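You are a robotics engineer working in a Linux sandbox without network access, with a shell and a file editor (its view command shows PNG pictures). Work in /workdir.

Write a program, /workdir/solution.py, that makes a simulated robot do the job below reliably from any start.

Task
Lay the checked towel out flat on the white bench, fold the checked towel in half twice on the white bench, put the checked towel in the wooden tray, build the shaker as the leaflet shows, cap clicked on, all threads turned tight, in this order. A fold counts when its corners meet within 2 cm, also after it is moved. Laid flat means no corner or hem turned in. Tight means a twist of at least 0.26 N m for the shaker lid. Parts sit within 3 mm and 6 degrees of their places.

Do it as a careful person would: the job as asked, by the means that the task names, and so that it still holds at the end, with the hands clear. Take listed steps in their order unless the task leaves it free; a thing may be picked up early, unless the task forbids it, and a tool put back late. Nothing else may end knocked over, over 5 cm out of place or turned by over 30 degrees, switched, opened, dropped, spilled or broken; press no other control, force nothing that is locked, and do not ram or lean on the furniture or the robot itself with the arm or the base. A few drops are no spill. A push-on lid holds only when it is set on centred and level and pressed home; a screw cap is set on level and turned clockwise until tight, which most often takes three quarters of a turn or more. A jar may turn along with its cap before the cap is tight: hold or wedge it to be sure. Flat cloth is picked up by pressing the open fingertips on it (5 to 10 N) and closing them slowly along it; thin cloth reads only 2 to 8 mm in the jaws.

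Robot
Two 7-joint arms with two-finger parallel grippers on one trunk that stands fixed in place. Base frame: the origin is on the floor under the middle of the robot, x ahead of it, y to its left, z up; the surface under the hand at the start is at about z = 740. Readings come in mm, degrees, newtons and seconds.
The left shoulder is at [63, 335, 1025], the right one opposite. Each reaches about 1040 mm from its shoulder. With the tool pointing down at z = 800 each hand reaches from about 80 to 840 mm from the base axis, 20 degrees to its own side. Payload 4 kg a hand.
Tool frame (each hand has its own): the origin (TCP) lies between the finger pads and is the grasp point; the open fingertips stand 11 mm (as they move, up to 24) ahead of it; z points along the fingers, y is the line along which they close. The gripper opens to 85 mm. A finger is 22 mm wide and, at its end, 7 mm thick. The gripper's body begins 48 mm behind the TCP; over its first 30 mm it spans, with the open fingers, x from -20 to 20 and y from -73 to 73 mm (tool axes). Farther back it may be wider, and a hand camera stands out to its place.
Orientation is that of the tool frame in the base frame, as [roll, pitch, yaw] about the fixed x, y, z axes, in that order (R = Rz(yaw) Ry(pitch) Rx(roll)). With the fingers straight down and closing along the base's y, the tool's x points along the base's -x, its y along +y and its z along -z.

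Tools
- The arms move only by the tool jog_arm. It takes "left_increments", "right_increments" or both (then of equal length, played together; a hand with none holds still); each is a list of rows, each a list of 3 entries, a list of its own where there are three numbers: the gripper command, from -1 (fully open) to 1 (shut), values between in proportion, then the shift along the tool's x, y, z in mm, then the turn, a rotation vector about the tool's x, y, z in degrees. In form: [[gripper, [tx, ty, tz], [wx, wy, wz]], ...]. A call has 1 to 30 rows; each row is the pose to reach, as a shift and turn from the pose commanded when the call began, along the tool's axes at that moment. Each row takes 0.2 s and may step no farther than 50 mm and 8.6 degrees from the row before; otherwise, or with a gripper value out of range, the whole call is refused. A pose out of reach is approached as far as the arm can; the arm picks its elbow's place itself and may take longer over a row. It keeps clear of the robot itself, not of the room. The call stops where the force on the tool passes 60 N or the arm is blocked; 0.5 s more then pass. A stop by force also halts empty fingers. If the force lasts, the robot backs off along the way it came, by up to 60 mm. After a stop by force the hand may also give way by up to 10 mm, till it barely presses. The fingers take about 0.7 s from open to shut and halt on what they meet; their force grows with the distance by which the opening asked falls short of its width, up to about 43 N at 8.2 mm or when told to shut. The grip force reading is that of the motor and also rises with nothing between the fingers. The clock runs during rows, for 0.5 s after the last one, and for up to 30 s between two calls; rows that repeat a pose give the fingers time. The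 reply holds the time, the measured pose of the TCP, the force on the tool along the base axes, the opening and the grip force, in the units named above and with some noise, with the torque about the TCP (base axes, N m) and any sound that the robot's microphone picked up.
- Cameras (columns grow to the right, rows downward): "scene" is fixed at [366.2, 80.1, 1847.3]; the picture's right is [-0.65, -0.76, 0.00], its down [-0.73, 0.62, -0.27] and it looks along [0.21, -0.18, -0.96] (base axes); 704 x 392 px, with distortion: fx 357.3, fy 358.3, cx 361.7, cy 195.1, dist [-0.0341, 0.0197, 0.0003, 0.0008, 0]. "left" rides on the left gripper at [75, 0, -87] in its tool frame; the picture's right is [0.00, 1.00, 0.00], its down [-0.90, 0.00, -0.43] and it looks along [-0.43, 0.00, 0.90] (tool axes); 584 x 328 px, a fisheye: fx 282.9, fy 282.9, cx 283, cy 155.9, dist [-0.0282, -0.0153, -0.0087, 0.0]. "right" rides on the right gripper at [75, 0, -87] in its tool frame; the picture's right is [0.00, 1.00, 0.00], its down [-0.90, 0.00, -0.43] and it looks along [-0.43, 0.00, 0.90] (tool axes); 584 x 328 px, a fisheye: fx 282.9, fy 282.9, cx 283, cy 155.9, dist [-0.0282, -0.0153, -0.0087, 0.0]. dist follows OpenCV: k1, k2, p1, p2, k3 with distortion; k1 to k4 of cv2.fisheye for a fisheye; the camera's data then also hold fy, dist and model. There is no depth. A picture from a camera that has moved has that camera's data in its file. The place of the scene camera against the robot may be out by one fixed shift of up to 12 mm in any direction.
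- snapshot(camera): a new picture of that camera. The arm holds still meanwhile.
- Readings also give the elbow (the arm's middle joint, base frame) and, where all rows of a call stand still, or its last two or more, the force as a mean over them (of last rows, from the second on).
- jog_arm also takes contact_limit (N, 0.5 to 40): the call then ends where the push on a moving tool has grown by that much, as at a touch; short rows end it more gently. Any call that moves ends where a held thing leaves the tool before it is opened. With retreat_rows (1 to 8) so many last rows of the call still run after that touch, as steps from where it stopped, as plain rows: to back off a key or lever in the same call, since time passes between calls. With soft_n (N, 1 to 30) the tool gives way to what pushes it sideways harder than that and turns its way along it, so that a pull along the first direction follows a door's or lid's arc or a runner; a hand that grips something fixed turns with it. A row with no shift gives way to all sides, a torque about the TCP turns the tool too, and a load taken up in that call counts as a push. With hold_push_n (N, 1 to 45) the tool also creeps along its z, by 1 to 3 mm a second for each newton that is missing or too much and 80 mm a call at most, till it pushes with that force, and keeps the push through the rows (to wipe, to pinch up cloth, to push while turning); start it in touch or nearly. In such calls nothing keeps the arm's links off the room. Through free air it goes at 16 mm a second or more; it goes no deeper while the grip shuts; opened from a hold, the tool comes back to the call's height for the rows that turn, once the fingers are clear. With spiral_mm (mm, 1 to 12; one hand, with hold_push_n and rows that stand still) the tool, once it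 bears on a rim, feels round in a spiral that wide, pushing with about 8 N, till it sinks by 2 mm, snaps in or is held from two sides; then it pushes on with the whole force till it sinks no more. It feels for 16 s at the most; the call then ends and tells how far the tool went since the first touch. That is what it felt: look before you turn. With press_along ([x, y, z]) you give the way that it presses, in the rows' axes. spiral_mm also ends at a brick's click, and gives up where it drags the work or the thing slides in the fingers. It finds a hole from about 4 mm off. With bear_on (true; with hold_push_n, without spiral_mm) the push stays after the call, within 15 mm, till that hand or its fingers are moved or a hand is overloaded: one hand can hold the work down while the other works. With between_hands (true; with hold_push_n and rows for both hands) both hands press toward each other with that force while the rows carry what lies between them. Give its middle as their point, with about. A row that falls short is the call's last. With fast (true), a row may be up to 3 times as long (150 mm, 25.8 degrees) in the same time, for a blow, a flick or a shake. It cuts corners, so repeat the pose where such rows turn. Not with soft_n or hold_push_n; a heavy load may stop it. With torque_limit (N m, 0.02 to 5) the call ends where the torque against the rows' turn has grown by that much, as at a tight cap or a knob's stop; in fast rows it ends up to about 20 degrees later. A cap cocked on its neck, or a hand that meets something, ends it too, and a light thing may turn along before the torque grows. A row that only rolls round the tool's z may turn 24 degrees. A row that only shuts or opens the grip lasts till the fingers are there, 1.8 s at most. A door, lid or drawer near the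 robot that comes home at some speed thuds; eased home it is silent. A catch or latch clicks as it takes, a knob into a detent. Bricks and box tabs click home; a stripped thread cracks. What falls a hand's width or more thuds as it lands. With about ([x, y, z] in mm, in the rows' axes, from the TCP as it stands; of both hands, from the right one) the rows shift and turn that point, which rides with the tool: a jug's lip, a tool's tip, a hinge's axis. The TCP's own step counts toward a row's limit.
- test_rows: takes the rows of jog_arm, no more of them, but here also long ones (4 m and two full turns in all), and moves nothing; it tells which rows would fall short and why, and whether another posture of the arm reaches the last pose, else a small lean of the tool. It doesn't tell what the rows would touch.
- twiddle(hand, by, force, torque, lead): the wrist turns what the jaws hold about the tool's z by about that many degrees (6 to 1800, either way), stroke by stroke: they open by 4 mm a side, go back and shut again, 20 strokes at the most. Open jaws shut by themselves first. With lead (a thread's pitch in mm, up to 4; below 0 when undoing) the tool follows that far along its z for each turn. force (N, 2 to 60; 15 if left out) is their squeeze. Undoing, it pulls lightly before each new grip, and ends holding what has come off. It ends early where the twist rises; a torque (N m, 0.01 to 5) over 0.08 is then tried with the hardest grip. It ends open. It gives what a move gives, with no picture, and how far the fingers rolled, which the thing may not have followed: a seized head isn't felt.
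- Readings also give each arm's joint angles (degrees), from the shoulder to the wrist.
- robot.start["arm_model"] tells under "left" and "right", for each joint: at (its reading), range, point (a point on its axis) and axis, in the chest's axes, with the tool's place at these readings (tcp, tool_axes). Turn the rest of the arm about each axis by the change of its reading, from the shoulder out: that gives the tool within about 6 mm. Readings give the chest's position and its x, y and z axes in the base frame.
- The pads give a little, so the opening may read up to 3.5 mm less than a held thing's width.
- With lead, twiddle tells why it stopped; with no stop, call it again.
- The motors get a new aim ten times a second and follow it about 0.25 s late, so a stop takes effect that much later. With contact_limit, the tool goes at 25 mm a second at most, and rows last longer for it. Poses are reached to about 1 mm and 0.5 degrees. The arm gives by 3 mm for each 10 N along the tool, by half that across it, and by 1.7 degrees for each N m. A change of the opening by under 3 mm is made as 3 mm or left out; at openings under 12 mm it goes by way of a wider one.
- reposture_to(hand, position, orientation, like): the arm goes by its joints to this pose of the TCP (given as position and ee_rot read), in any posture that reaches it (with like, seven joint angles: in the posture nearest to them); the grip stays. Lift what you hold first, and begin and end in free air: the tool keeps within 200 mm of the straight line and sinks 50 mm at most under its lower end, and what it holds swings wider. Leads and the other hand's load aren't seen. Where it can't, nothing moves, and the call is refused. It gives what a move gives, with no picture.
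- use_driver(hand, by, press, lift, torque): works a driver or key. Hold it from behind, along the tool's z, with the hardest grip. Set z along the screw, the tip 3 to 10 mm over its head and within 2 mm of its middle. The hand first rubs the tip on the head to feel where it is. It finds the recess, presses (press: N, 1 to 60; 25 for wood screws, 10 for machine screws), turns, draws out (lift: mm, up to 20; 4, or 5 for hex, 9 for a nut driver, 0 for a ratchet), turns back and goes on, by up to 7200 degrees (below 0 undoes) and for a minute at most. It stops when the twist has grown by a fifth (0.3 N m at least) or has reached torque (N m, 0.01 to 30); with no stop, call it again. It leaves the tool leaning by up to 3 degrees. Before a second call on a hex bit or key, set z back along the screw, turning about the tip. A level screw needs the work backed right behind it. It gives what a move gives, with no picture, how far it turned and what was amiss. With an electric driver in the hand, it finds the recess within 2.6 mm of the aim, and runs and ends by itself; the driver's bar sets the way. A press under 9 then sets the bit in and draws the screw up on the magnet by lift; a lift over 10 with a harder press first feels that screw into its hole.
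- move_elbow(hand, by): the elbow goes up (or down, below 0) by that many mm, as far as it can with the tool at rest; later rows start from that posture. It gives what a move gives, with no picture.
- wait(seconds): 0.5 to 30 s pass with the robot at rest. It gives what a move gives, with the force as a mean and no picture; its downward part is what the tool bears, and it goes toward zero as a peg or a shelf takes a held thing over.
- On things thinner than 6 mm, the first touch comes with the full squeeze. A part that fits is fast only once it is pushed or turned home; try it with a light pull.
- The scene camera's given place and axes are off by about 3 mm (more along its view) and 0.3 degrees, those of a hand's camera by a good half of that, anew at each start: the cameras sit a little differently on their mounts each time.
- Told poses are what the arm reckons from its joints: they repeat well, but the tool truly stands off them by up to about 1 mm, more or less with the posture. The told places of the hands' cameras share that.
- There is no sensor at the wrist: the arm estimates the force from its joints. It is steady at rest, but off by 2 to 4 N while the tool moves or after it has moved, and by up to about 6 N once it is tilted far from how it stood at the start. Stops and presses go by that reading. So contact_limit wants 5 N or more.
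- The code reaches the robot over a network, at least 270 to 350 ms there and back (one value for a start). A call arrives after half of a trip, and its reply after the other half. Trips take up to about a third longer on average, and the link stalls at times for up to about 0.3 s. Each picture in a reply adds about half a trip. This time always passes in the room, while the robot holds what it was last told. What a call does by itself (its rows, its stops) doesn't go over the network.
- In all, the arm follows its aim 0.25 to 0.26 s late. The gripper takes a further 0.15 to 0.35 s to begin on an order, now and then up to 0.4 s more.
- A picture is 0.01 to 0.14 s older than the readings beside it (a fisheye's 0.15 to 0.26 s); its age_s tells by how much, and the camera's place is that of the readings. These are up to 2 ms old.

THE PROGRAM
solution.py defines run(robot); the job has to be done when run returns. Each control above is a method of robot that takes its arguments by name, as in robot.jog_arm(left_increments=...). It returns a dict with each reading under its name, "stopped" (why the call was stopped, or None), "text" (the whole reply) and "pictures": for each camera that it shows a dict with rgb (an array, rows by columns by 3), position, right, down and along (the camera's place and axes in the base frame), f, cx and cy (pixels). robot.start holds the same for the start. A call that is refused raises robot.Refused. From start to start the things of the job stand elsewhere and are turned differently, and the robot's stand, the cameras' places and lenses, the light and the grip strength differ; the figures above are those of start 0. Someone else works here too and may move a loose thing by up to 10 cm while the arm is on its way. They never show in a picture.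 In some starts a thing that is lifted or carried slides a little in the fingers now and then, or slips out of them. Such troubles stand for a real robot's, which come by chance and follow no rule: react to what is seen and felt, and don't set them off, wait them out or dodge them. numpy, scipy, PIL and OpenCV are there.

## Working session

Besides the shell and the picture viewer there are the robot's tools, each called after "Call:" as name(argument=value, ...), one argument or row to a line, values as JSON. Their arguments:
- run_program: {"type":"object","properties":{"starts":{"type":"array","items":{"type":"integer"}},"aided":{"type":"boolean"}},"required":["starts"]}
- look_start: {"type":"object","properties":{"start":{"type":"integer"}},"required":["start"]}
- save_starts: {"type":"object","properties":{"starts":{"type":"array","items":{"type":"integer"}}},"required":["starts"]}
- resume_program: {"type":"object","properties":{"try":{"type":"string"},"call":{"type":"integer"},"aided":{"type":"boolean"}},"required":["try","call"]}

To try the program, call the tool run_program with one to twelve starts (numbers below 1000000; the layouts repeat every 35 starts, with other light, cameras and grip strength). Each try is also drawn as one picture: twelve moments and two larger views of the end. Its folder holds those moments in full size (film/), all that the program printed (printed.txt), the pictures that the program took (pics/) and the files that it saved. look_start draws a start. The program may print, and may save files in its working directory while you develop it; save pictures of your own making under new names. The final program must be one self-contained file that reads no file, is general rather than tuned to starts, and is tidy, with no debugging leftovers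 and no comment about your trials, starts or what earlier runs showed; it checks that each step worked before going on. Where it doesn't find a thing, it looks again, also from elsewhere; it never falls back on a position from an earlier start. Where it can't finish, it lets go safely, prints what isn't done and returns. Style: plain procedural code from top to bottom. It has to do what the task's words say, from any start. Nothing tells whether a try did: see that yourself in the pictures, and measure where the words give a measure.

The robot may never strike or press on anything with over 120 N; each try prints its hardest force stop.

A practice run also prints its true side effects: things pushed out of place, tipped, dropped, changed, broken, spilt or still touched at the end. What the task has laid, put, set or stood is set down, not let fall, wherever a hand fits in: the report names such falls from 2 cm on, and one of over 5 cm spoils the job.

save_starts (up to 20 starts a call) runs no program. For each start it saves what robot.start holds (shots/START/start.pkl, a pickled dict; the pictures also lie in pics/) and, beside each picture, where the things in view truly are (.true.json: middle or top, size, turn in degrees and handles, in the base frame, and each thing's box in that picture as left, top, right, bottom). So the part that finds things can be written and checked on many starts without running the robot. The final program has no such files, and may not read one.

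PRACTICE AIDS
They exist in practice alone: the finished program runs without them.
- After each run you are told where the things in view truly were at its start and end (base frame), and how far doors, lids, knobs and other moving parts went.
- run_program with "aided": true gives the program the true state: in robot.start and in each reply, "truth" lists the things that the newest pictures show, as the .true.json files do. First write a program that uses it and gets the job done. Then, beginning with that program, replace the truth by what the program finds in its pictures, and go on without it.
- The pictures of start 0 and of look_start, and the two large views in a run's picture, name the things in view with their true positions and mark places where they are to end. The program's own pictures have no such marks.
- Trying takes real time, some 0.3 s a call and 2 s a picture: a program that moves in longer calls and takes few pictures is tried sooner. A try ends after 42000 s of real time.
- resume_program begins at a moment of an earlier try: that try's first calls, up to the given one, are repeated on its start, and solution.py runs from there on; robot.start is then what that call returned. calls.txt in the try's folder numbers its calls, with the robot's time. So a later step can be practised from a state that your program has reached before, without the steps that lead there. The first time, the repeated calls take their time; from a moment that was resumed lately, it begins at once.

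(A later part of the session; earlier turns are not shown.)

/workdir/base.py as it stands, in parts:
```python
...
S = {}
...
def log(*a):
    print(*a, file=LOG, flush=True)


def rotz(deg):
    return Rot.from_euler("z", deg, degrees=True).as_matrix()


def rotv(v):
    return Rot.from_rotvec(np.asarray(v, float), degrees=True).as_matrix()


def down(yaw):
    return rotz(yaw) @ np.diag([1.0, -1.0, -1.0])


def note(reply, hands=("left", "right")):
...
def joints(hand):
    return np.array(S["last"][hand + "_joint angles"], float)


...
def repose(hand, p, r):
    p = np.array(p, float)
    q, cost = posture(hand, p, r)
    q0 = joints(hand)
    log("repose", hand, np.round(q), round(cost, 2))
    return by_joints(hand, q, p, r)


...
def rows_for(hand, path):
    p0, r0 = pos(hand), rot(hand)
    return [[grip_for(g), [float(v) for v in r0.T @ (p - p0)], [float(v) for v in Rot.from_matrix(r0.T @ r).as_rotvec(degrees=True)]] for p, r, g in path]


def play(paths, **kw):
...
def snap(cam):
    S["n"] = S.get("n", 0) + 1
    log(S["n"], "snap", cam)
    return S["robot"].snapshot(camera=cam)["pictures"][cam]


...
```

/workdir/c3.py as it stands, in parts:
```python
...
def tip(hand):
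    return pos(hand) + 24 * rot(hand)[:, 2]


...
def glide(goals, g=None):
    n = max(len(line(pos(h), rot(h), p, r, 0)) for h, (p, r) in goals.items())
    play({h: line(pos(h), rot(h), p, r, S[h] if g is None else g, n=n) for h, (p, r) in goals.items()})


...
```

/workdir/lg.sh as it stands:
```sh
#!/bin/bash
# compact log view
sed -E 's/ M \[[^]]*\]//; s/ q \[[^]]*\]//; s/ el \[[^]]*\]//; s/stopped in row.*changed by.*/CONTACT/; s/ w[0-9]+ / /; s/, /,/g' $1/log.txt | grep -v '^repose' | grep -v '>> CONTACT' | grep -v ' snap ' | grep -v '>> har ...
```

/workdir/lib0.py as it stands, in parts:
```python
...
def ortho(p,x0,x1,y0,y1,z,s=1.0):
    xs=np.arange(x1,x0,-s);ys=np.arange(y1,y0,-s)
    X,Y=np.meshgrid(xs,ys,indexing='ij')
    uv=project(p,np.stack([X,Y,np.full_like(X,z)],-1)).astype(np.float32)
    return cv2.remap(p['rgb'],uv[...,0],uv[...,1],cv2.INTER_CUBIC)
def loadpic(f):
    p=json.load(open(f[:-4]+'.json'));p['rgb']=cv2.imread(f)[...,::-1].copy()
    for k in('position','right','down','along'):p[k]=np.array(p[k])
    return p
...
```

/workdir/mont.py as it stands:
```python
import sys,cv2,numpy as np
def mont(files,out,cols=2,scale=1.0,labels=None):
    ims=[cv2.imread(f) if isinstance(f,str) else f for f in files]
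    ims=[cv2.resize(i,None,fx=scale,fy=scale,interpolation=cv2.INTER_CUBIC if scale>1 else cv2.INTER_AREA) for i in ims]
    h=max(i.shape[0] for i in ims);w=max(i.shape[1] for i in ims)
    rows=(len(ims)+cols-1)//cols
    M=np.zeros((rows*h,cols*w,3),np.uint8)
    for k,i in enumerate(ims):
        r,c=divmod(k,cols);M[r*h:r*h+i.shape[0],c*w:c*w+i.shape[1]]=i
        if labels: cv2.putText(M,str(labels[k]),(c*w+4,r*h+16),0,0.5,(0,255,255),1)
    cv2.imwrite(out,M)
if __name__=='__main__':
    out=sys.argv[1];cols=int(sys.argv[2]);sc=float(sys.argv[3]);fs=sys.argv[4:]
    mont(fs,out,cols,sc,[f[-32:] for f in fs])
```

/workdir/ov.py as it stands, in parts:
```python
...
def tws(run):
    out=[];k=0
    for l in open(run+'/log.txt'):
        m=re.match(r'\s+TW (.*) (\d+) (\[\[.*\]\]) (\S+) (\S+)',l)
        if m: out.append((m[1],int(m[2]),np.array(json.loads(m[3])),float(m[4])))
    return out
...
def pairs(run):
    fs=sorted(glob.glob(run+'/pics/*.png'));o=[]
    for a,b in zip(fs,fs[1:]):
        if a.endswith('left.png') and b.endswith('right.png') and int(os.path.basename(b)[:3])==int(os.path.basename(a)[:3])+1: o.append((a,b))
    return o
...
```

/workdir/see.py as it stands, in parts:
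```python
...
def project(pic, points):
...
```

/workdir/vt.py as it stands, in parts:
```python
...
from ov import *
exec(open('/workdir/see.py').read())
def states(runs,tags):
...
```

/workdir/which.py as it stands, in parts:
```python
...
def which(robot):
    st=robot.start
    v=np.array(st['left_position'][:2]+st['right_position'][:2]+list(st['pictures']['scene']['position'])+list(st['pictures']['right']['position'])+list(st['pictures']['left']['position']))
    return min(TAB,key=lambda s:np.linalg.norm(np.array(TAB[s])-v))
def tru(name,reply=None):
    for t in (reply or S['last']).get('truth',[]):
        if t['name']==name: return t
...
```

View /tmp/m.png

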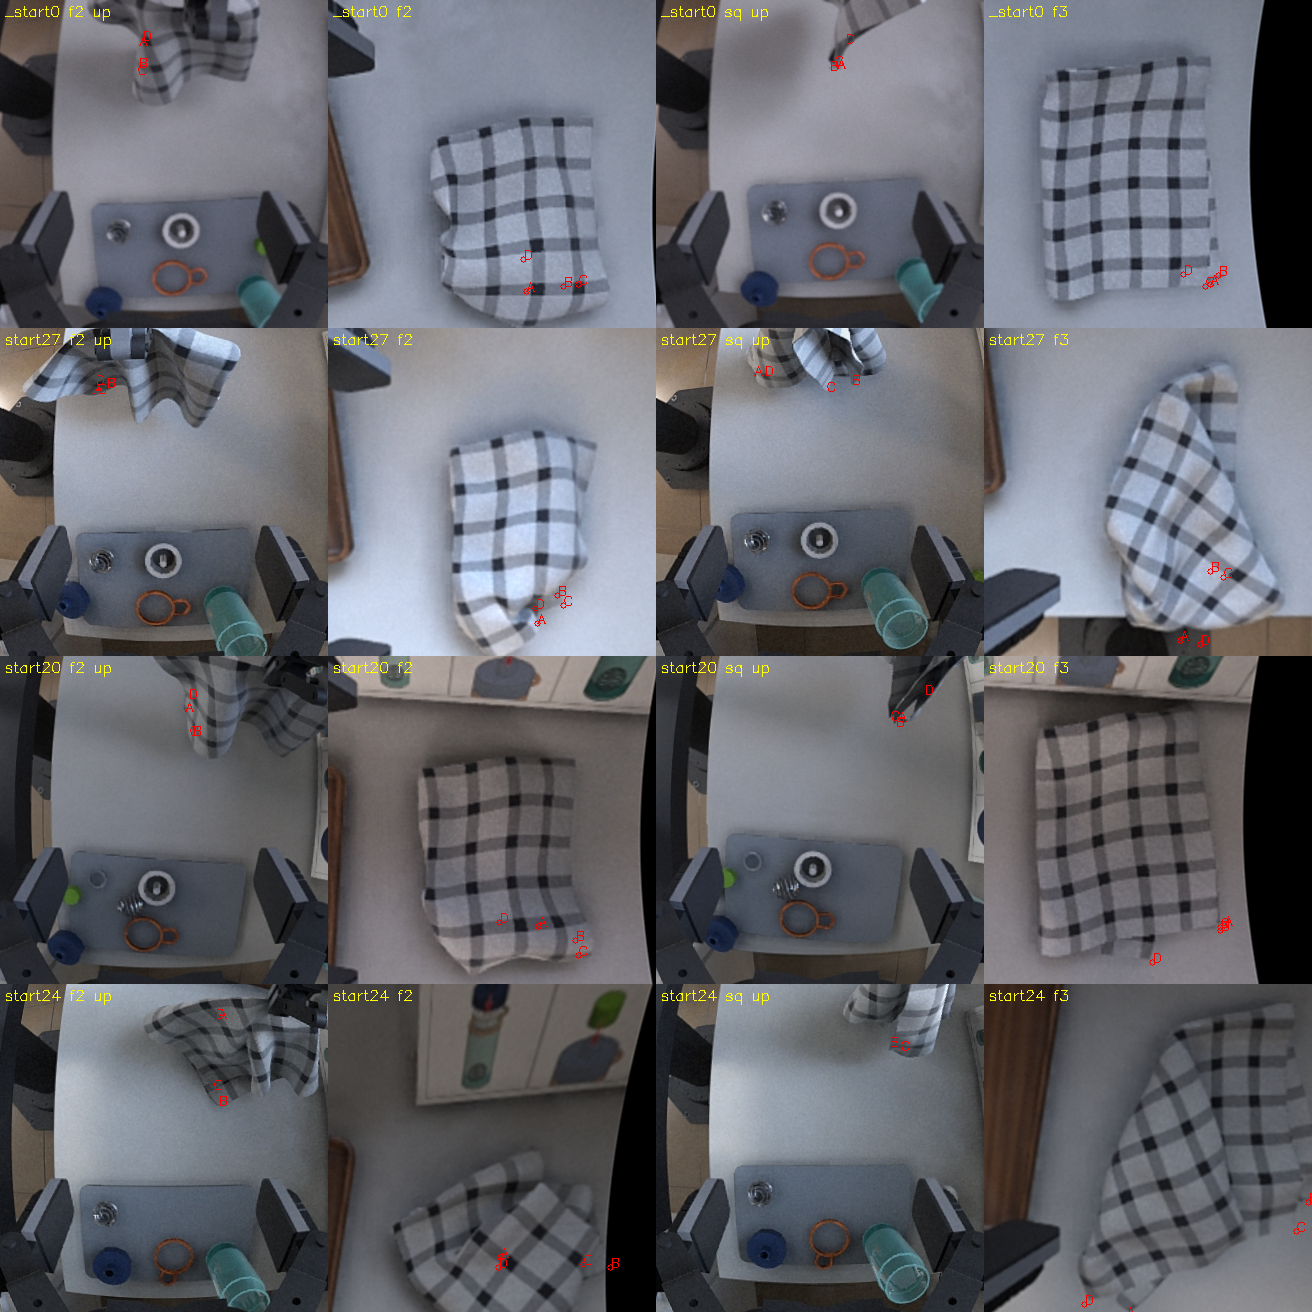

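```bash
cd /workdir && cat >> ov.py <<'E'
E
cat > pv.py <<'E'
import sys,math;sys.path.insert(0,'/workdir')
from ov import *
def picfor(run,tag,off=0):
    fs=sorted(glob.glob(run+'/pics/*.png'))
    names=[l for l in open(run+'/log.txt') if ' snap ' in l or l.strip().startswith('TW')]
    k=[i for i,l in enumerate(names) if re.match(r'TW %s \d+ '%tag,l.strip())][0]
    return fs[3+k+off],[t for t in tws(run) if t[0]==tag][0]
def raw(run,tag,off=0):
    f,t=picfor(run,tag,off);im=cv2.imread(f);p=loadpic(f)
    for n,q in zip('ABCD',t[2]):
        uv=project(p,q);cv2.putText(im,n,(int(uv[0]),int(uv[1])),0,0.45,(0,0,255),1)
    return im
def top(run,tag,off=0,z=748,size=328):
    f,t=picfor(run,tag,off);p=loadpic(f);c=t[2].mean(0);x1=c[0]+280;y1=c[1]+220
    im=ortho(p,x1-size,x1,y1-size,y1,z,1.0)[...,::-1].copy()
    for n,q in zip('ABCD',t[2]):
        uv=(int(y1-q[1]),int(x1-q[0]));cv2.circle(im,uv,3,(0,0,255),1);cv2.putText(im,n,uv,0,0.45,(0,0,255),1)
    return im
E
python - <<'E'
from pv import *
ims=[];lab=[]
for s,tag in ((0,'sq pinched'),(0,'t pinched'),(20,'sq pinched'),(20,'t pinched'),(27,'sq pinched'),(0,'stowed')):
    ims.append(raw('runs/020_start%d'%s,tag));lab.append('%d %s'%(s,tag))
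mont(ims,'/tmp/m.png',2,1.15,lab)
E
./lg.sh runs/020_start20 | tail -42 | cut -c1-170; cat runs/020_start2/log.txt | grep -B8 -A3 "NIP 46" | cut -c1-200
```

```text
57 t 146.4 l [510.6,-12.9,869.7] [139.7,-0.2,0.2] F [-0.6,0.1,-3.2] gap 30.0 0.0 
58 t 151.7 l [511.0,-13.2,900.2] [179.8,-25.0,-90.0] F [0.1,1.0,-1.7] gap 30.0 0.0 
59 t 153.8 l [531.2,-3.5,999.9] [-179.7,-25.0,-90.0] F [0.6,1.1,-2.1] gap 85.3 0.0 
59 t 153.8 r [532.4,-253.1,1000.4] [-180.0,-25.1,90.1] F [0.3,0.3,-0.9] gap 85.3 0.0 
   TW f2 61 [[447,-157,741],[433,-194,741],[418,-197,741],[451,-118,741]] 0.23 783.0
   >> far edge [ 596.3210007  -106.66345026] [ 0.99756405 -0.06975647]
62 t 156.6 r [404.5,-319.9,1049.7] [179.9,-25.1,90.0] F [2.0,0.8,-0.2] gap 85.3 0.1 
63 t 158.6 l [593.4,-106.2,824.2] [175.6,-1.4,-94.2] F [0.5,0.4,-0.2] gap 68.5 0.0 
64 t 160.4 l [593.3,-106.3,764.6] [176.2,-1.6,-93.7] F [0.3,0.4,1.0] gap 68.5 0.1 
65 t 164.5 l [568.6,-104.7,766.4] [170.7,-2.4,-94.4] F [0.4,0.4,7.1] gap 5.6 8.0 
66 t 171.1 l [568.4,-104.5,766.4] [170.7,-2.2,-94.3] F [1.8,0.1,3.9] gap 4.8 8.3 
   >> weak [(4.8,8.3)]
67 t 173.1 l [567.9,-103.6,766.5] [170.7,-2.3,-94.3] F [2.0,-0.4,2.4] gap 4.1 31.5 
   NIP scoop 4.1 31.5
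   TW sq pinched 68 [[444,-161,744],[437,-193,741],[413,-199,741],[444,-126,741]] 0.2 809.0
69 t 176.4 l [524.3,-105.1,1022.3] [-179.4,-0.3,-90.1] F [-0.3,-0.4,-0.8] gap 3.6 31.8 
   TW sq up 70 [[504,-177,831],[501,-183,825],[494,-176,827],[552,-127,812]] 0.08 1049.0
71 t 179.5 l [184.4,-146.1,1024.2] [180.0,-0.1,-90.0] F [1.0,0.6,-0.6] gap 3.6 31.9 
72 t 181.1 l [206.0,-144.4,923.8] [179.9,-0.2,-90.0] F [1.3,-1.3,0.7] gap 3.6 31.7 
73 t 185.2 l [592.6,-137.7,781.2] [171.8,-14.5,-91.8] F [0.1,0.9,-0.2] gap 3.6 31.6 
74 t 188.0 l [599.7,-127.1,869.6] [172.0,-14.3,-92.3] F [0.5,-0.1,-1.4] gap 30.0 0.1 
75 t 190.7 l [534.7,-19.9,1000.2] [179.8,-25.2,-89.7] F [0.8,0.4,-2.2] gap 84.8 0.2 
75 t 190.7 r [534.6,-271.2,999.9] [180.0,-25.1,90.1] F [1.5,1.3,-1.5] gap 85.3 0.1 
   TW f3 77 [[436,-257,741],[431,-253,742],[434,-253,744],[399,-185,741]] 0.3 770.0
   >> far edge [ 654.41985135 -143.70969477] [0.99939083 0.0348995 ]
79 t 194.6 r [406.6,-318.3,1049.3] [180.0,-25.0,90.1] F [-0.4,0.6,-1.4] gap 85.3 0.0 
80 t 196.8 l [649.3,-141.0,823.3] [-174.8,-9.6,-89.1] F [0.4,1.0,-0.2] gap 68.0 0.1 
81 t 198.6 l [648.0,-142.0,766.6] [-174.5,-9.8,-89.1] F [-2.2,0.5,4.3] gap 68.7 0.1 
82 t 201.8 l [627.9,-142.0,768.4] [-179.7,-11.3,-88.8] F [3.5,-0.6,8.3] gap 12.0 1.1 
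83 t 203.8 l [626.2,-141.8,767.8] [-180.0,-11.1,-89.1] F [1.9,0.2,4.9] gap 2.0 31.9 
   NIP scoop 2.0 31.9
   TW t pinched 84 [[442,-253,741],[437,-250,742],[440,-250,744],[405,-182,741]] 0.29 765.0
85 t 207.3 l [580.6,-143.0,1018.8] [-170.0,-9.0,-90.5] F [1.1,0.1,-2.1] gap 2.0 31.8 
   TW t up 86 [[593,-151,749],[617,-184,769],[594,-226,807],[552,-113,741]] 0.13 1015.0
87 t 211.4 l [185.8,169.2,1021.0] [-179.5,0.0,-93.2] F [2.0,-0.9,-1.8] gap 2.0 32.0 
88 t 213.0 l [199.9,166.2,943.8] [-180.0,-0.3,-93.0] F [0.7,-0.3,1.1] gap 2.0 32.1 
89 t 215.4 l [375.6,158.3,903.1] [179.8,-0.2,-92.9] F [-1.1,0.4,0.1] gap 2.0 31.6 
90 t 218.6 l [569.8,147.3,786.9] [159.9,0.1,-93.0] F [0.4,0.3,0.5] gap 2.0 31.7 
91 t 221.7 l [603.9,145.4,981.0] [160.1,0.2,-92.9] F [1.4,0.4,-0.1] gap 26.0 0.0 
   >> tray [465.0,153.0,746.0] -93.0
   TW stowed 92 [[289,237,767],[334,112,747],[371,58,747],[302,162,775]] 0.34 784.0
   >> tray [465.0,153.0,746.0] -93.0
18 t 52.3 w362 l [655.1, -59.1, 769.0] [-178.0, -1.2, -87.6] F [-1.0, 0.0, -0.1] M [-0.03, -0.12, 0.18] gap 46.0 0.0 q [35, 70, 7, 36, -7, 72, 57] el [388, 107, 1165] 
18 t 52.3 w362 r [665.6, -336.1, 769.2] [-180.0, 0.1, 91.9] F [-2.0, 0.2, 0.7] M [-0.14, -0.28, 0.14] gap 46.0 0.0 q [5, 56, 12, 70, -12, 55, 100] el [409, -305, 1258] 
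19 t 57.5 w407 l [655.1, -60.9, 766.0] [-178.3, -1.7, -87.9] F [-2.2, 0.5, 7.1] M [0.01, 0.02, -0.02] gap 12.7 1.0 q [35, 71, 6, 35, -7, 72, 57] el [390, 108, 1162] 
19 t 57.5 w407 r [665.9, -336.0, 764.9] [179.8, -0.2, 91.9] F [-2.9, 0.3, 7.5] M [-0.03, 0.0, -0.13] gap 12.3 0.3 q [5, 56, 11, 70, -12, 55, 100] el [411, -307, 1257] 
20 t 59.9 w438 l [655.1, -61.0, 765.5] [-178.3, -1.6, -88.0] F [-0.9, -0.6, 3.1] M [0.0, -0.01, 0.07] gap 0.0 22.4 q [35, 71, 7, 35, -7, 72, 57] el [390, 108, 1162] 
20 t 59.9 w438 r [665.6, -336.0, 764.9] [179.7, 0.0, 91.9] F [-0.4, 0.6, 3.5] M [-0.09, 0.17, -0.11] gap 2.5 32.7 q [5, 56, 11, 70, -11, 54, 100] el [410, -306, 1257] 
   >> weak [(0.0, 22.4)]
21 t 61.9 w463 l [655.4, -59.9, 765.6] [-178.3, -1.7, -88.0] F [-0.8, -1.0, 2.7] M [0.14, 0.06, 0.02] gap 0.0 27.2 q [35, 71, 6, 36, -7, 71, 57] el [390, 109, 1163] 
   NIP 46 [('left', 0.0, 27.2), ('right', 2.5, 32.6)]
22 t 63.9 w488 l [655.0, -59.0, 764.3] [-178.1, -1.3, -88.0] F [1.1, 0.3, 0.5] M [-0.03, 0.1, -0.05] gap 46.0 0.3 q [35, 71, 7, 36, -7, 71, 57] el [389, 107, 1163] 
23 t 65.8 w513 l [655.7, -59.9, 768.1] [-178.8, -1.3, -88.0] F [0.7, 0.6, -1.0] M [-0.22, 0.11, -0.16] gap 52.1 0.1 q [34, 71, 6, 34, -7, 73, 57] el [392, 108, 1159] 
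24 t 69.4 w554 l [655.9, -61.1, 765.7] [-178.7, -1.4, -88.0] F [-1.2, 0.0, 5.9] M [-0.01, 0.08, -0.06] gap 12.0 0.5 q [35, 72, 6, 34, -7, 73, 57] el [392, 108, 1157] 
```

View /tmp/m.png

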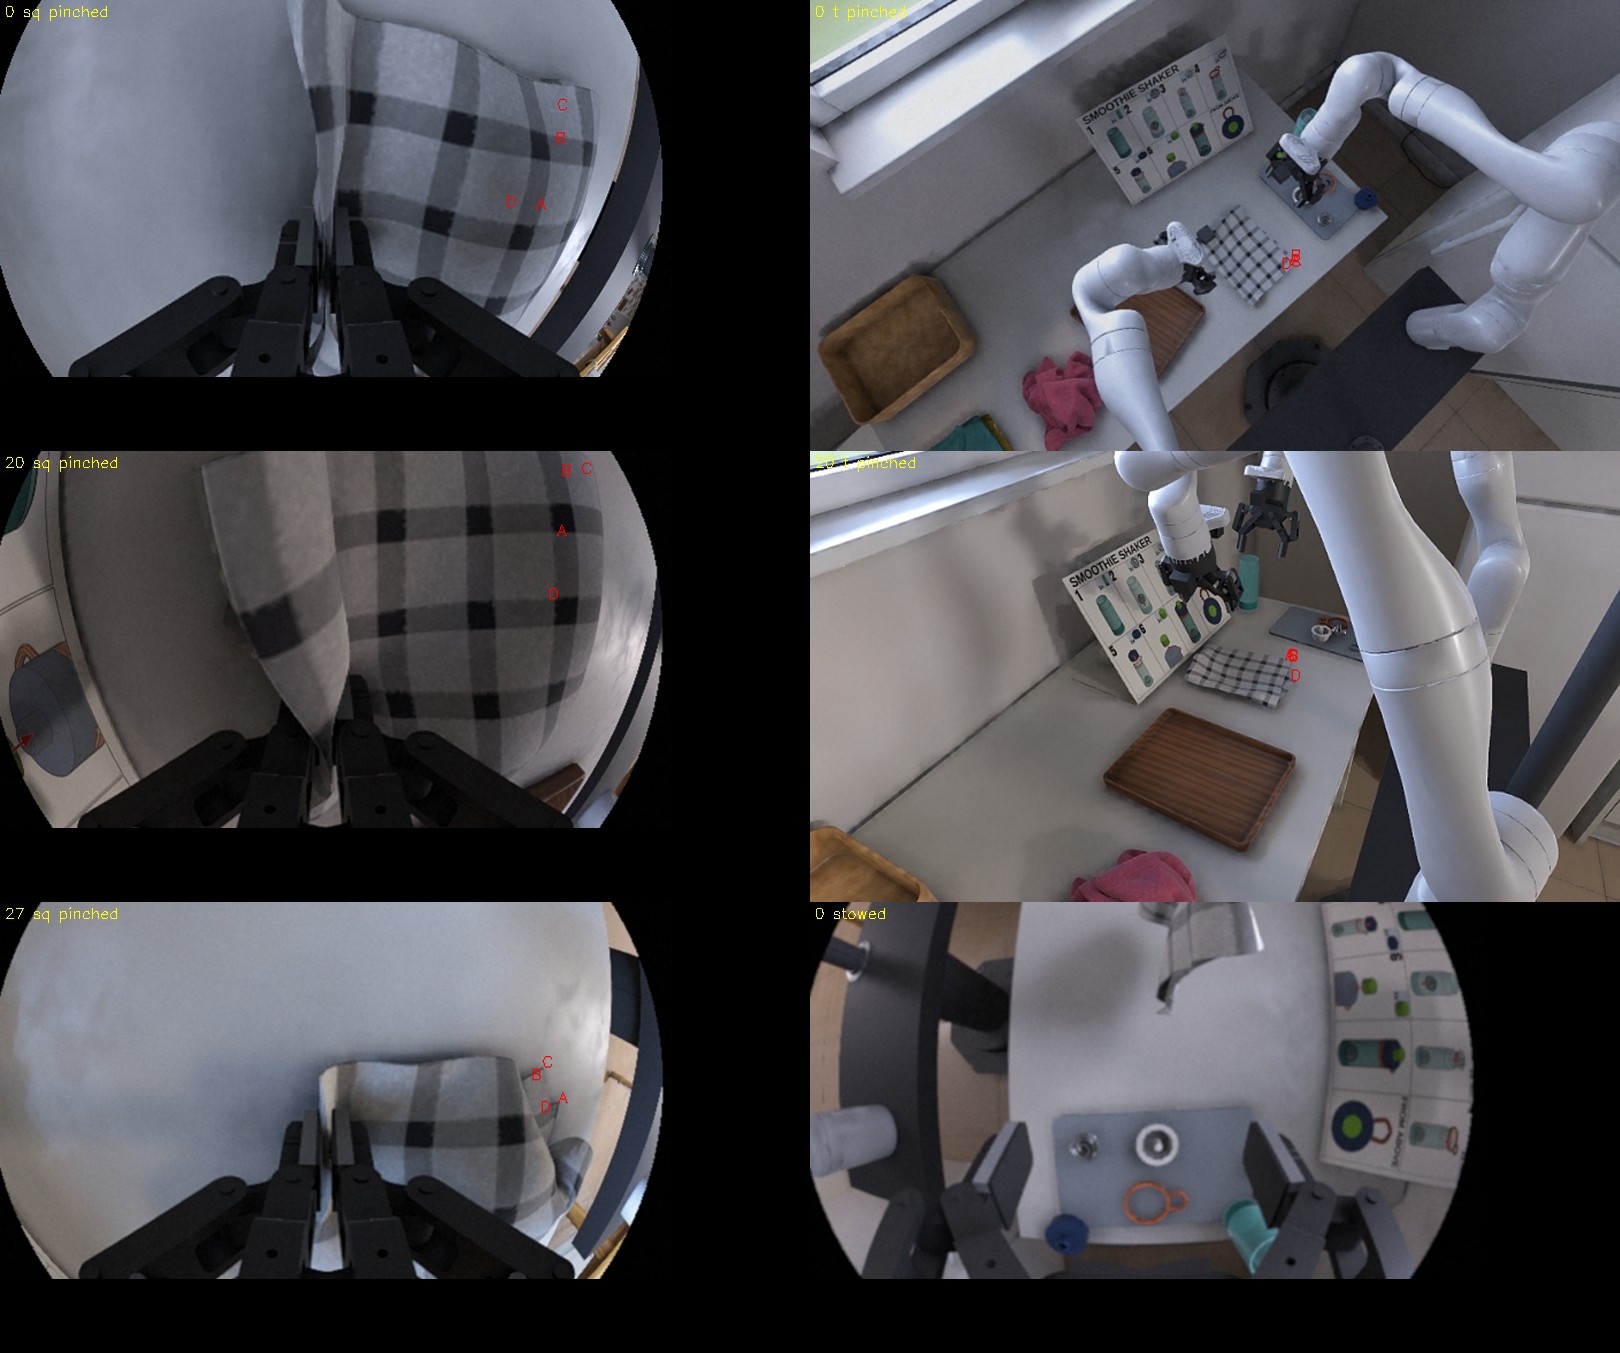

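```bash
cd /workdir && cat > t15.py <<'E'
def main(robot):
    o = np.array(tru('white bench')['top'][:2])
    if joints("right")[1] < 0 or S["last"]["right_elbow"][1] < -450:
        note(S["robot"].move_elbow(hand="right", by=120), ["right"])
    y = o[1] - 305
    repose('left', [450, y + 200, 1020], rotv([-20, 0, 0]) @ down(90))
    repose('right', [450, y - 120, 1020], rotv([20, 0, 0]) @ down(-90))
    def pose(t, th, yaw):
        r = rotv([th, 0, 0]) @ down(yaw)
        return np.array(t, float) - 24 * r[:, 2], r
    if which(robot) == 0:
        for th in (0, 10, 15, 20, 25, 30, 40):
            for dx in (10, 24):
                glide({'left': pose([450 + dx, y + 70, 1000], -th, 90), 'right': pose([450, y - 70, 1000], th, -90)}, 0)
                rows = {h: rows_for(h, [(*pose([450 + dx * (s > 0), y + s * d, 1000], -s * th, 90 * s), 0) for d in range(65, -11, -5)]) for h, s in zip(H, (1, -1))}
                r = robot.test_rows(left_increments=rows['left'], right_increments=rows['right'])
                log('   TR', th, dx, r['text'][:400].replace('\n', ' | '))
        for th in (15, 25):
            glide({'left': pose([460, y + 70, 1000], -th, 90), 'right': pose([450, y - 70, 1000], th, -90)}, 0)
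            play({h: [(*pose([450 + 10 * (s > 0), y + s * d, 1000], -s * th, 90 * s), 0) for d in range(65, 4, -5)] for h, s in zip(H, (1, -1))}, contact_limit=8)
            log('   TIPS', th, tip('left') - tip('right')); snap('scene'); snap('left')
    else:
        th = 25
        c = np.array([440, y, 1000.])
        glide({'left': pose(c + [0, 78, 0], -th, 90), 'right': pose(c + [0, -140, 0], th, -90)}, 0)
        repose('right', c + [0, -200, 20], rotv([-th, 0, 0]) @ down(90))
        glide({'right': pose(c + [0, -78, 0], -th, 90)})
        snap('scene')
        paths = {'left': [], 'right': []}
        for s in np.arange(1, 31) / 30:
            R = rotz(-180 * s); r = R @ rotv([-th, 0, 0]) @ down(90)
            sp = c + [0, -78 * s, 0]
            paths['right'].append((sp + R @ [0, -78, 0] + [-24 * s, 0, 0] - 24 * r[:, 2], r, 0))
            paths['left'].append((*pose(sp + [0, 78, 0], -th, 90), 0))
        for k in (0, 10, 20):
            play({h: p[k:k + 10] for h, p in paths.items()}); snap('scene')
        log('   TIPS', th, tip('left') - tip('right'))
        for x, z in ((o[0] - 390, 1000), (o[0] - 370, 920), (o[0] - 120, 800)):
            glide({'left': pose([x + 12, y, z], -th, 90), 'right': pose([x - 12, y, z], th, -90)}); snap('scene')
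E
cat base.py which.py see.py c3.py t15.py > solution.py
```

```text
(no output)
```

Call:
run_program(
  starts=[0,20,27,9],
  aided=true,
)

```text
start 0: the program ran to its end; ended at 59 s after 38 calls; force stops 0; side effects: none; picture: runs/021_start0/film.png
truly, at the start (base frame, mm): checked towel middle [554.0, -120.0, 743.0], its own corners [[347.0, 43.0, 744.0], [586.0, -129.0, 743.0], [723.0, -298.0, 741.0], [488.0, -103.0, 742.0]], 57% lying open; white bench top [680.0, 210.0, 740.0], turned -90.0 degrees; linen tray top [576.0, 215.0, 746.0], turned -75.0 degrees; shaker bottle middle [656.0, -438.0, 823.0], turned -16.0 degrees; wire mixing ball middle [441.0, -326.0, 768.0], turned -88.0 degrees; strainer middle [531.0, -323.0, 767.0], turned -88.0 degrees; carry ring middle [533.0, -407.0, 752.0], turned -88.0 degrees; shaker lid middle [409.0, -460.0, 764.0], turned -154.0 degrees; spout cap middle [663.0, -356.0, 758.0], turned 114.0 degrees; grey draining board middle [533.0, -365.0, 746.0], turned -88.0 degrees; wooden tray middle [576.0, 215.0, 752.0], turned -75.0 degrees
truly, at the end (base frame, mm): checked towel middle [554.0, -120.0, 743.0], its own corners [[347.0, 43.0, 744.0], [586.0, -129.0, 743.0], [723.0, -298.0, 741.0], [488.0, -103.0, 742.0]], 57% lying open; white bench top [680.0, 210.0, 740.0], turned -90.0 degrees; linen tray top [576.0, 215.0, 746.0], turned -75.0 degrees; shaker bottle middle [656.0, -438.0, 823.0], turned -16.0 degrees; wire mixing ball middle [441.0, -326.0, 768.0], turned -88.0 degrees; strainer middle [531.0, -323.0, 767.0], turned -88.0 degrees; carry ring middle [533.0, -407.0, 752.0], turned -88.0 degrees; shaker lid middle [409.0, -460.0, 764.0], turned -154.0 degrees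; spout cap middle [663.0, -356.0, 758.0], turned 114.0 degrees; grey draining board middle [533.0, -365.0, 746.0], turned -88.0 degrees; wooden tray middle [576.0, 215.0, 752.0], turned -75.0 degrees

start 20: the program ran to its end; ended at 48 s after 18 calls; force stops 0; side effects: none; picture: runs/021_start20/film.png
truly, at the start (base frame, mm): checked towel middle [454.0, -170.0, 743.0], its own corners [[247.0, -7.0, 744.0], [486.0, -179.0, 743.0], [623.0, -348.0, 741.0], [388.0, -153.0, 742.0]], 57% lying open; white bench top [580.0, 160.0, 740.0], turned -90.0 degrees; linen tray top [465.0, 153.0, 746.0], turned -93.0 degrees; shaker bottle middle [637.0, -453.0, 815.0], turned 126.0 degrees; wire mixing ball middle [359.0, -403.0, 767.0], turned -75.0 degrees; strainer middle [398.0, -375.0, 767.0], turned -94.0 degrees; carry ring middle [390.0, -458.0, 752.0], turned -94.0 degrees; shaker lid middle [245.0, -492.0, 763.0], turned 131.0 degrees; spout cap middle [268.0, -394.0, 758.0], turned 14.0 degrees; grey draining board middle [395.0, -416.0, 746.0], turned -94.0 degrees; wooden tray middle [465.0, 153.0, 752.0], turned -93.0 degrees; shaker leaflet middle [762.0, -171.0, 873.0], turned -93.0 degrees
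truly, at the end (base frame, mm): checked towel middle [454.0, -170.0, 743.0], its own corners [[247.0, -7.0, 744.0], [486.0, -179.0, 743.0], [623.0, -348.0, 741.0], [388.0, -153.0, 742.0]], 57% lying open; white bench top [580.0, 160.0, 740.0], turned -90.0 degrees; linen tray top [465.0, 153.0, 746.0], turned -93.0 degrees; shaker bottle middle [637.0, -453.0, 815.0], turned 126.0 degrees; wire mixing ball middle [359.0, -403.0, 767.0], turned -75.0 degrees; strainer middle [398.0, -375.0, 767.0], turned -94.0 degrees; carry ring middle [390.0, -458.0, 752.0], turned -94.0 degrees; shaker lid middle [245.0, -492.0, 763.0], turned 131.0 degrees; spout cap middle [268.0, -394.0, 758.0], turned 14.0 degrees; grey draining board middle [395.0, -416.0, 746.0], turned -94.0 degrees; shaker leaflet middle [762.0, -171.0, 873.0], turned -93.0 degrees; wooden tray middle [465.0, 153.0, 752.0], turned -93.0 degrees

start 27: the program ran to its end; ended at 56 s after 18 calls; force stops 0; side effects: none; picture: runs/021_start27/film.png
truly, at the start (base frame, mm): checked towel middle [604.0, -70.0, 743.0], its own corners [[397.0, 93.0, 744.0], [636.0, -79.0, 743.0], [773.0, -248.0, 741.0], [538.0, -53.0, 742.0]], 57% lying open; white bench top [730.0, 260.0, 740.0], turned -90.0 degrees; linen tray top [641.0, 288.0, 746.0], turned -82.0 degrees; shaker bottle middle [646.0, -349.0, 823.0], turned -88.0 degrees; wire mixing ball middle [464.0, -275.0, 768.0], turned -88.0 degrees; strainer middle [554.0, -272.0, 767.0], turned -88.0 degrees; carry ring middle [555.0, -356.0, 752.0], turned -88.0 degrees; shaker lid middle [404.0, -348.0, 764.0], turned 65.0 degrees; spout cap middle [828.0, -358.0, 750.0], turned -16.0 degrees; grey draining board middle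 [555.0, -314.0, 746.0], turned -88.0 degrees; wooden tray middle [641.0, 288.0, 752.0], turned -82.0 degrees
truly, at the end (base frame, mm): checked towel middle [604.0, -70.0, 743.0], its own corners [[397.0, 93.0, 744.0], [636.0, -79.0, 743.0], [773.0, -248.0, 741.0], [538.0, -53.0, 742.0]], 57% lying open; white bench top [730.0, 260.0, 740.0], turned -90.0 degrees; linen tray top [641.0, 288.0, 746.0], turned -82.0 degrees; shaker bottle middle [646.0, -349.0, 823.0], turned -88.0 degrees; wire mixing ball middle [464.0, -275.0, 768.0], turned -88.0 degrees; strainer middle [554.0, -272.0, 767.0], turned -88.0 degrees; carry ring middle [555.0, -356.0, 752.0], turned -88.0 degrees; shaker lid middle [404.0, -348.0, 764.0], turned 65.0 degrees; spout cap middle [828.0, -358.0, 750.0], turned -16.0 degrees; grey draining board middle [555.0, -314.0, 746.0], turned -88.0 degrees; shaker leaflet middle [946.0, -87.0, 873.0], turned -92.0 degrees; wooden tray middle [641.0, 288.0, 752.0], turned -82.0 degrees

start 9: the program ran to its end; ended at 58 s after 19 calls; force stops 0; side effects: none; picture: runs/021_start9/film.png
truly, at the start (base frame, mm): checked towel middle [504.0, -220.0, 743.0], its own corners [[297.0, -57.0, 744.0], [536.0, -229.0, 743.0], [673.0, -398.0, 741.0], [438.0, -203.0, 742.0]], 57% lying open; white bench top [630.0, 110.0, 740.0], turned -90.0 degrees; linen tray top [483.0, 143.0, 746.0], turned -94.0 degrees; shaker bottle middle [601.0, -507.0, 823.0], turned 33.0 degrees; wire mixing ball middle [379.0, -415.0, 768.0], turned -90.0 degrees; strainer middle [469.0, -415.0, 767.0], turned -90.0 degrees; carry ring middle [468.0, -499.0, 752.0], turned -90.0 degrees; shaker lid middle [371.0, -499.0, 767.0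], turned -90.0 degrees; spout cap middle [554.0, -415.0, 758.0], turned -90.0 degrees; wooden tray middle [483.0, 143.0, 752.0], turned -94.0 degrees; grey draining board middle [469.0, -457.0, 746.0], turned -90.0 degrees; shaker leaflet middle [805.0, -263.0, 873.0], turned -89.0 degrees
truly, at the end (base frame, mm): checked towel middle [504.0, -220.0, 743.0], its own corners [[297.0, -57.0, 744.0], [536.0, -229.0, 743.0], [673.0, -398.0, 741.0], [438.0, -203.0, 742.0]], 57% lying open; white bench top [630.0, 110.0, 740.0], turned -90.0 degrees; linen tray top [483.0, 143.0, 746.0], turned -94.0 degrees; shaker bottle middle [601.0, -507.0, 823.0], turned 33.0 degrees; wire mixing ball middle [379.0, -415.0, 768.0], turned -90.0 degrees; strainer middle [469.0, -415.0, 767.0], turned -90.0 degrees; carry ring middle [468.0, -499.0, 752.0], turned -90.0 degrees; shaker lid middle [371.0, -499.0, 767.0], turned -90.0 degrees; spout cap middle [554.0, -415.0, 758.0], turned -90.0 degrees; grey draining board middle [469.0, -457.0, 746.0], turned -90.0 degrees; shaker leaflet middle [805.0, -263.0, 873.0], turned -89.0 degrees; wooden tray middle [483.0, 143.0, 752.0], turned -94.0 degrees
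```

```bash
cd /workdir; grep -E "TR|TIPS|>>" runs/021_start0/log.txt | cut -c1-330; for s in 20 27 9; do echo == $s; sed -E 's/ M \[[^]]*\]//; s/ F \[[^]]*\]//; s/, /,/g; s/ w[0-9]+ / /; s/gap [0-9.]+ [0-9.]+//' runs/021_start$s/log.txt | grep -v snap | tail -22 | cut -c1-200; done
```

```text
   TR 0 10 every row is in reach
   TR 0 24 every row is in reach
   TR 10 10 every row is in reach
   TR 10 24 every row is in reach
   TR 15 10 every row is in reach
   TR 15 24 every row is in reach
   TR 20 10 every row is in reach
   TR 20 24 every row is in reach
   TR 25 10 every row is in reach
   TR 25 24 every row is in reach
   TR 30 10 every row is in reach
   TR 30 24 every row is in reach
   TR 40 10 every row is in reach
   TR 40 24 every row is in reach
   TIPS 15 [ 9.98761038 46.87669124  0.27835256]
   TIPS 25 [12.27843886 12.62872506 -0.51790155]
== 20
repose left [  23.   18.    0.   93.  -21.   62. -105.] 0.0
1 t 13.1 l [450.4,55.0,1019.7] [179.7,20.1,89.6]  q [25,18,2,93,-22,62,-103] el [181,280,1425] 
repose right [ -6.  14.   0.  99. -21.  71. -76.] 0.0
2 t 18.1 r [450.5,-265.2,1019.4] [-179.8,20.0,-90.1]  q [-6,14,0,99,-21,70,-76] el [161,-346,1433] 
3 t 20.0 l [440.3,-57.1,1021.6] [-179.9,24.8,90.3]  q [32,23,-2,87,-23,57,-114] el [202,247,1412] 
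3 t 20.0 r [439.4,-294.7,1022.7] [179.9,25.1,-89.9]  q [-13,14,2,100,-26,74,-66] el [161,-359,1432] 
repose right [17. 15. -0. 99. 25. 75. 65.] 0.0
4 t 27.6 r [440.0,-345.1,1020.3] [179.9,24.8,89.8]  q [15,15,-2,99,25,75,64] el [169,-307,1431] 
5 t 29.7 r [439.8,-213.8,1021.3] [180.0,25.3,89.9]  q [29,23,-5,88,23,85,50] el [204,-255,1413] 
7 t 33.8 l [440.3,-82.6,1021.9] [-179.9,24.8,90.3]  q [35,25,-2,84,-22,57,-117] el [208,233,1406] 
7 t 33.8 r [372.8,-204.3,1021.6] [-179.9,25.0,30.5]  q [27,24,5,86,1,95,8] el [214,-256,1409] 
9 t 37.1 l [440.1,-109.0,1021.8] [179.9,25.2,89.7]  q [37,27,-2,81,-22,57,-119] el [215,219,1400] 
9 t 37.1 r [366.1,-163.0,1021.9] [180.0,24.8,-30.2]  q [25,19,15,93,-20,88,-35] el [191,-276,1421] 
11 t 40.4 l [443.1,-134.3,1022.2] [-179.1,25.1,90.7]  q [40,30,-2,76,-21,59,-123] el [224,202,1390] 
11 t 40.4 r [413.3,-153.5,1021.2] [-179.6,24.8,-89.9]  q [28,10,24,107,-32,66,-80] el [129,-301,1439] 
   TIPS 25 [29.39743539 -1.05025773  1.05515861]
13 t 42.9 l [205.6,-134.9,1022.5] [-179.3,25.3,90.7]  q [62,11,-4,104,-14,42,-148] el [102,261,1438] 
13 t 42.9 r [176.3,-156.7,1020.8] [-179.2,24.6,-89.3]  q [34,-25,7,134,-21,60,-108] el [-83,-434,1407] 
15 t 44.6 l [224.7,-135.2,943.2] [-179.4,25.3,90.4]  q [57,18,-8,112,-19,29,-139] el [137,221,1424] 
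15 t 44.6 r [193.8,-155.0,941.9] [179.8,25.7,-89.9]  q [43,-14,21,146,-30,41,-91] el [-7,-401,1434] 
17 t 47.4 l [476.2,-132.6,822.7] [-179.7,24.5,90.0]  q [32,47,-12,86,-19,34,-114] el [324,175,1313] 
17 t 47.4 r [446.1,-156.0,820.4] [-179.5,25.2,-89.6]  q [26,36,28,118,-62,48,-42] el [285,-227,1365] 
== 27
repose left [ 10.  15.   0.  98. -22.  65. -91.] 0.0
1 t 12.8 l [450.2,155.3,1020.1] [-180.0,20.1,90.2]  q [12,14,2,98,-22,66,-90] el [164,314,1432] 
repose right [  8.  14.   0.  98. -22.  66. -90.] 0.0
2 t 26.6 r [449.9,-165.3,1020.1] [-179.8,20.0,-89.7]  q [9,14,1,98,-22,66,-89] el [163,-319,1433] 
3 t 28.7 l [439.2,43.1,1021.3] [179.9,24.7,89.8]  q [21,17,-2,96,-26,59,-100] el [177,292,1427] 
3 t 28.7 r [440.3,-194.2,1021.8] [-180.0,24.7,-90.1]  q [3,13,2,102,-28,68,-79] el [155,-331,1435] 
repose right [29. 20. -0. 92. 22. 81. 55.] 0.0
4 t 36.5 r [439.7,-245.5,1019.6] [-179.8,25.1,90.0]  q [28,20,-2,92,22,82,54] el [193,-266,1419] 
5 t 38.2 r [440.2,-112.1,1022.1] [179.7,24.9,89.8]  q [39,30,-5,75,20,92,43] el [229,-199,1388] 
7 t 41.6 l [439.9,16.7,1021.9] [180.0,25.2,89.7]  q [23,18,-3,95,-26,58,-104] el [184,283,1424] 
7 t 41.6 r [372.6,-105.4,1022.6] [179.9,25.2,30.3]  q [38,30,6,75,-4,100,-1] el [232,-203,1387] 
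9 t 45.0 l [440.8,-8.5,1021.7] [-180.0,25.2,90.2]  q [26,20,-3,93,-25,57,-107] el [190,272,1421] 
9 t 45.0 r [365.3,-63.2,1022.1] [-179.8,25.0,-30.2]  q [37,24,16,87,-26,87,-46] el [201,-233,1409] 
11 t 48.4 l [443.0,-34.6,1021.8] [-179.2,24.6,91.0]  q [29,22,-3,89,-24,58,-112] el [201,257,1415] 
11 t 48.4 r [413.4,-53.3,1020.9] [-179.4,24.8,-89.5]  q [45,14,28,103,-34,61,-92] el [137,-262,1433] 
   TIPS 25 [29.27583481 -1.36219973  0.86592538]
13 t 50.4 l [354.7,-35.1,1021.7] [-179.4,24.9,90.4]  q [34,13,-5,102,-24,52,-116] el [141,281,1435] 
13 t 50.4 r [326.1,-54.1,1020.7] [-178.7,24.6,-88.8]  q [52,2,24,115,-28,53,-102] el [77,-319,1445] 
15 t 52.1 l [375.4,-35.1,942.5] [-179.5,24.9,90.2]  q [30,21,-8,108,-27,40,-108] el [193,259,1418] 
15 t 52.1 r [343.7,-54.2,941.8] [179.7,24.9,-89.9]  q [47,12,24,121,-41,45,-84] el [129,-266,1435] 
17 t 54.9 l [623.9,-34.3,822.7] [-179.1,24.7,90.6]  q [21,55,-4,66,-26,52,-98] el [384,213,1266] 
17 t 54.9 r [594.9,-54.4,821.3] [-179.0,25.6,-89.5]  q [28,49,22,84,-53,56,-69] el [346,-188,1298] 
== 9
repose left [  30.   21.    1.   89.  -20.   62. -111.] 0.0
2 t 15.6 l [449.8,4.9,1019.8] [179.8,20.0,89.9]  q [31,21,2,89,-21,62,-110] el [192,257,1418] 
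repose right [-13.  15.   0.  97. -20.  73. -70.] 0.0
3 t 28.6 r [450.4,-314.8,1019.8] [-180.0,19.9,-90.0]  q [-11,15,3,97,-21,74,-69] el [167,-356,1431] 
4 t 30.8 l [440.3,-106.9,1021.9] [-179.8,24.8,90.0]  q [39,27,0,81,-23,58,-119] el [211,214,1400] 
4 t 30.8 r [439.6,-345.4,1022.1] [-179.9,25.1,-89.8]  q [-18,16,4,97,-25,78,-60] el [171,-372,1428] 
repose right [ 10.  14.  -0. 101.  26.  71.  71.] 0.0
5 t 38.4 r [439.8,-395.2,1020.0] [179.7,24.8,89.6]  q [8,14,-2,101,26,71,70] el [160,-321,1434] 
6 t 40.6 r [440.1,-263.5,1020.7] [-179.7,25.2,90.3]  q [23,20,-5,93,24,81,55] el [191,-279,1421] 
8 t 43.9 l [439.6,-133.2,1021.6] [179.8,25.3,89.8]  q [41,29,1,78,-23,58,-121] el [216,200,1394] 
8 t 43.9 r [372.9,-254.6,1022.1] [-179.9,24.8,30.3]  q [22,22,5,90,4,93,13] el [206,-278,1416] 
10 t 47.1 l [440.8,-158.4,1021.8] [-179.8,24.7,90.5]  q [44,31,1,74,-22,60,-125] el [222,182,1384] 
10 t 47.1 r [365.5,-213.6,1021.7] [179.9,25.1,-30.2]  q [18,18,16,95,-18,89,-29] el [190,-293,1423] 
12 t 50.4 l [443.6,-183.7,1021.2] [-179.4,25.1,90.6]  q [45,34,2,69,-22,61,-127] el [230,165,1373] 
12 t 50.4 r [413.9,-204.0,1021.6] [-179.2,24.7,-89.6]  q [20,9,24,107,-31,68,-73] el [128,-312,1440] 
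   TIPS 25 [29.29021886  0.08777126 -0.33038863]
14 t 52.7 l [255.1,-184.2,1022.5] [-179.1,25.0,90.8]  q [62,20,0,93,-16,47,-144] el [130,208,1421] 
14 t 52.7 r [226.3,-205.5,1022.3] [-179.2,24.9,-89.7]  q [24,-19,18,131,-21,65,-88] el [-63,-391,1423] 
16 t 54.5 l [276.1,-184.9,942.9] [-179.7,25.6,90.2]  q [58,26,-3,100,-20,34,-136] el [162,178,1404] 
16 t 54.5 r [244.8,-204.4,942.1] [180.0,25.5,-89.8]  q [24,-6,25,141,-31,50,-68] el [23,-353,1443] 
18 t 57.3 l [525.0,-181.8,820.8] [-179.5,24.2,89.9]  q [36,54,-6,68,-20,44,-116] el [338,131,1270] 
18 t 57.3 r [494.4,-206.5,818.7] [-179.6,25.0,-89.6]  q [16,39,25,109,-55,52,-44] el [319,-262,1350] 
```

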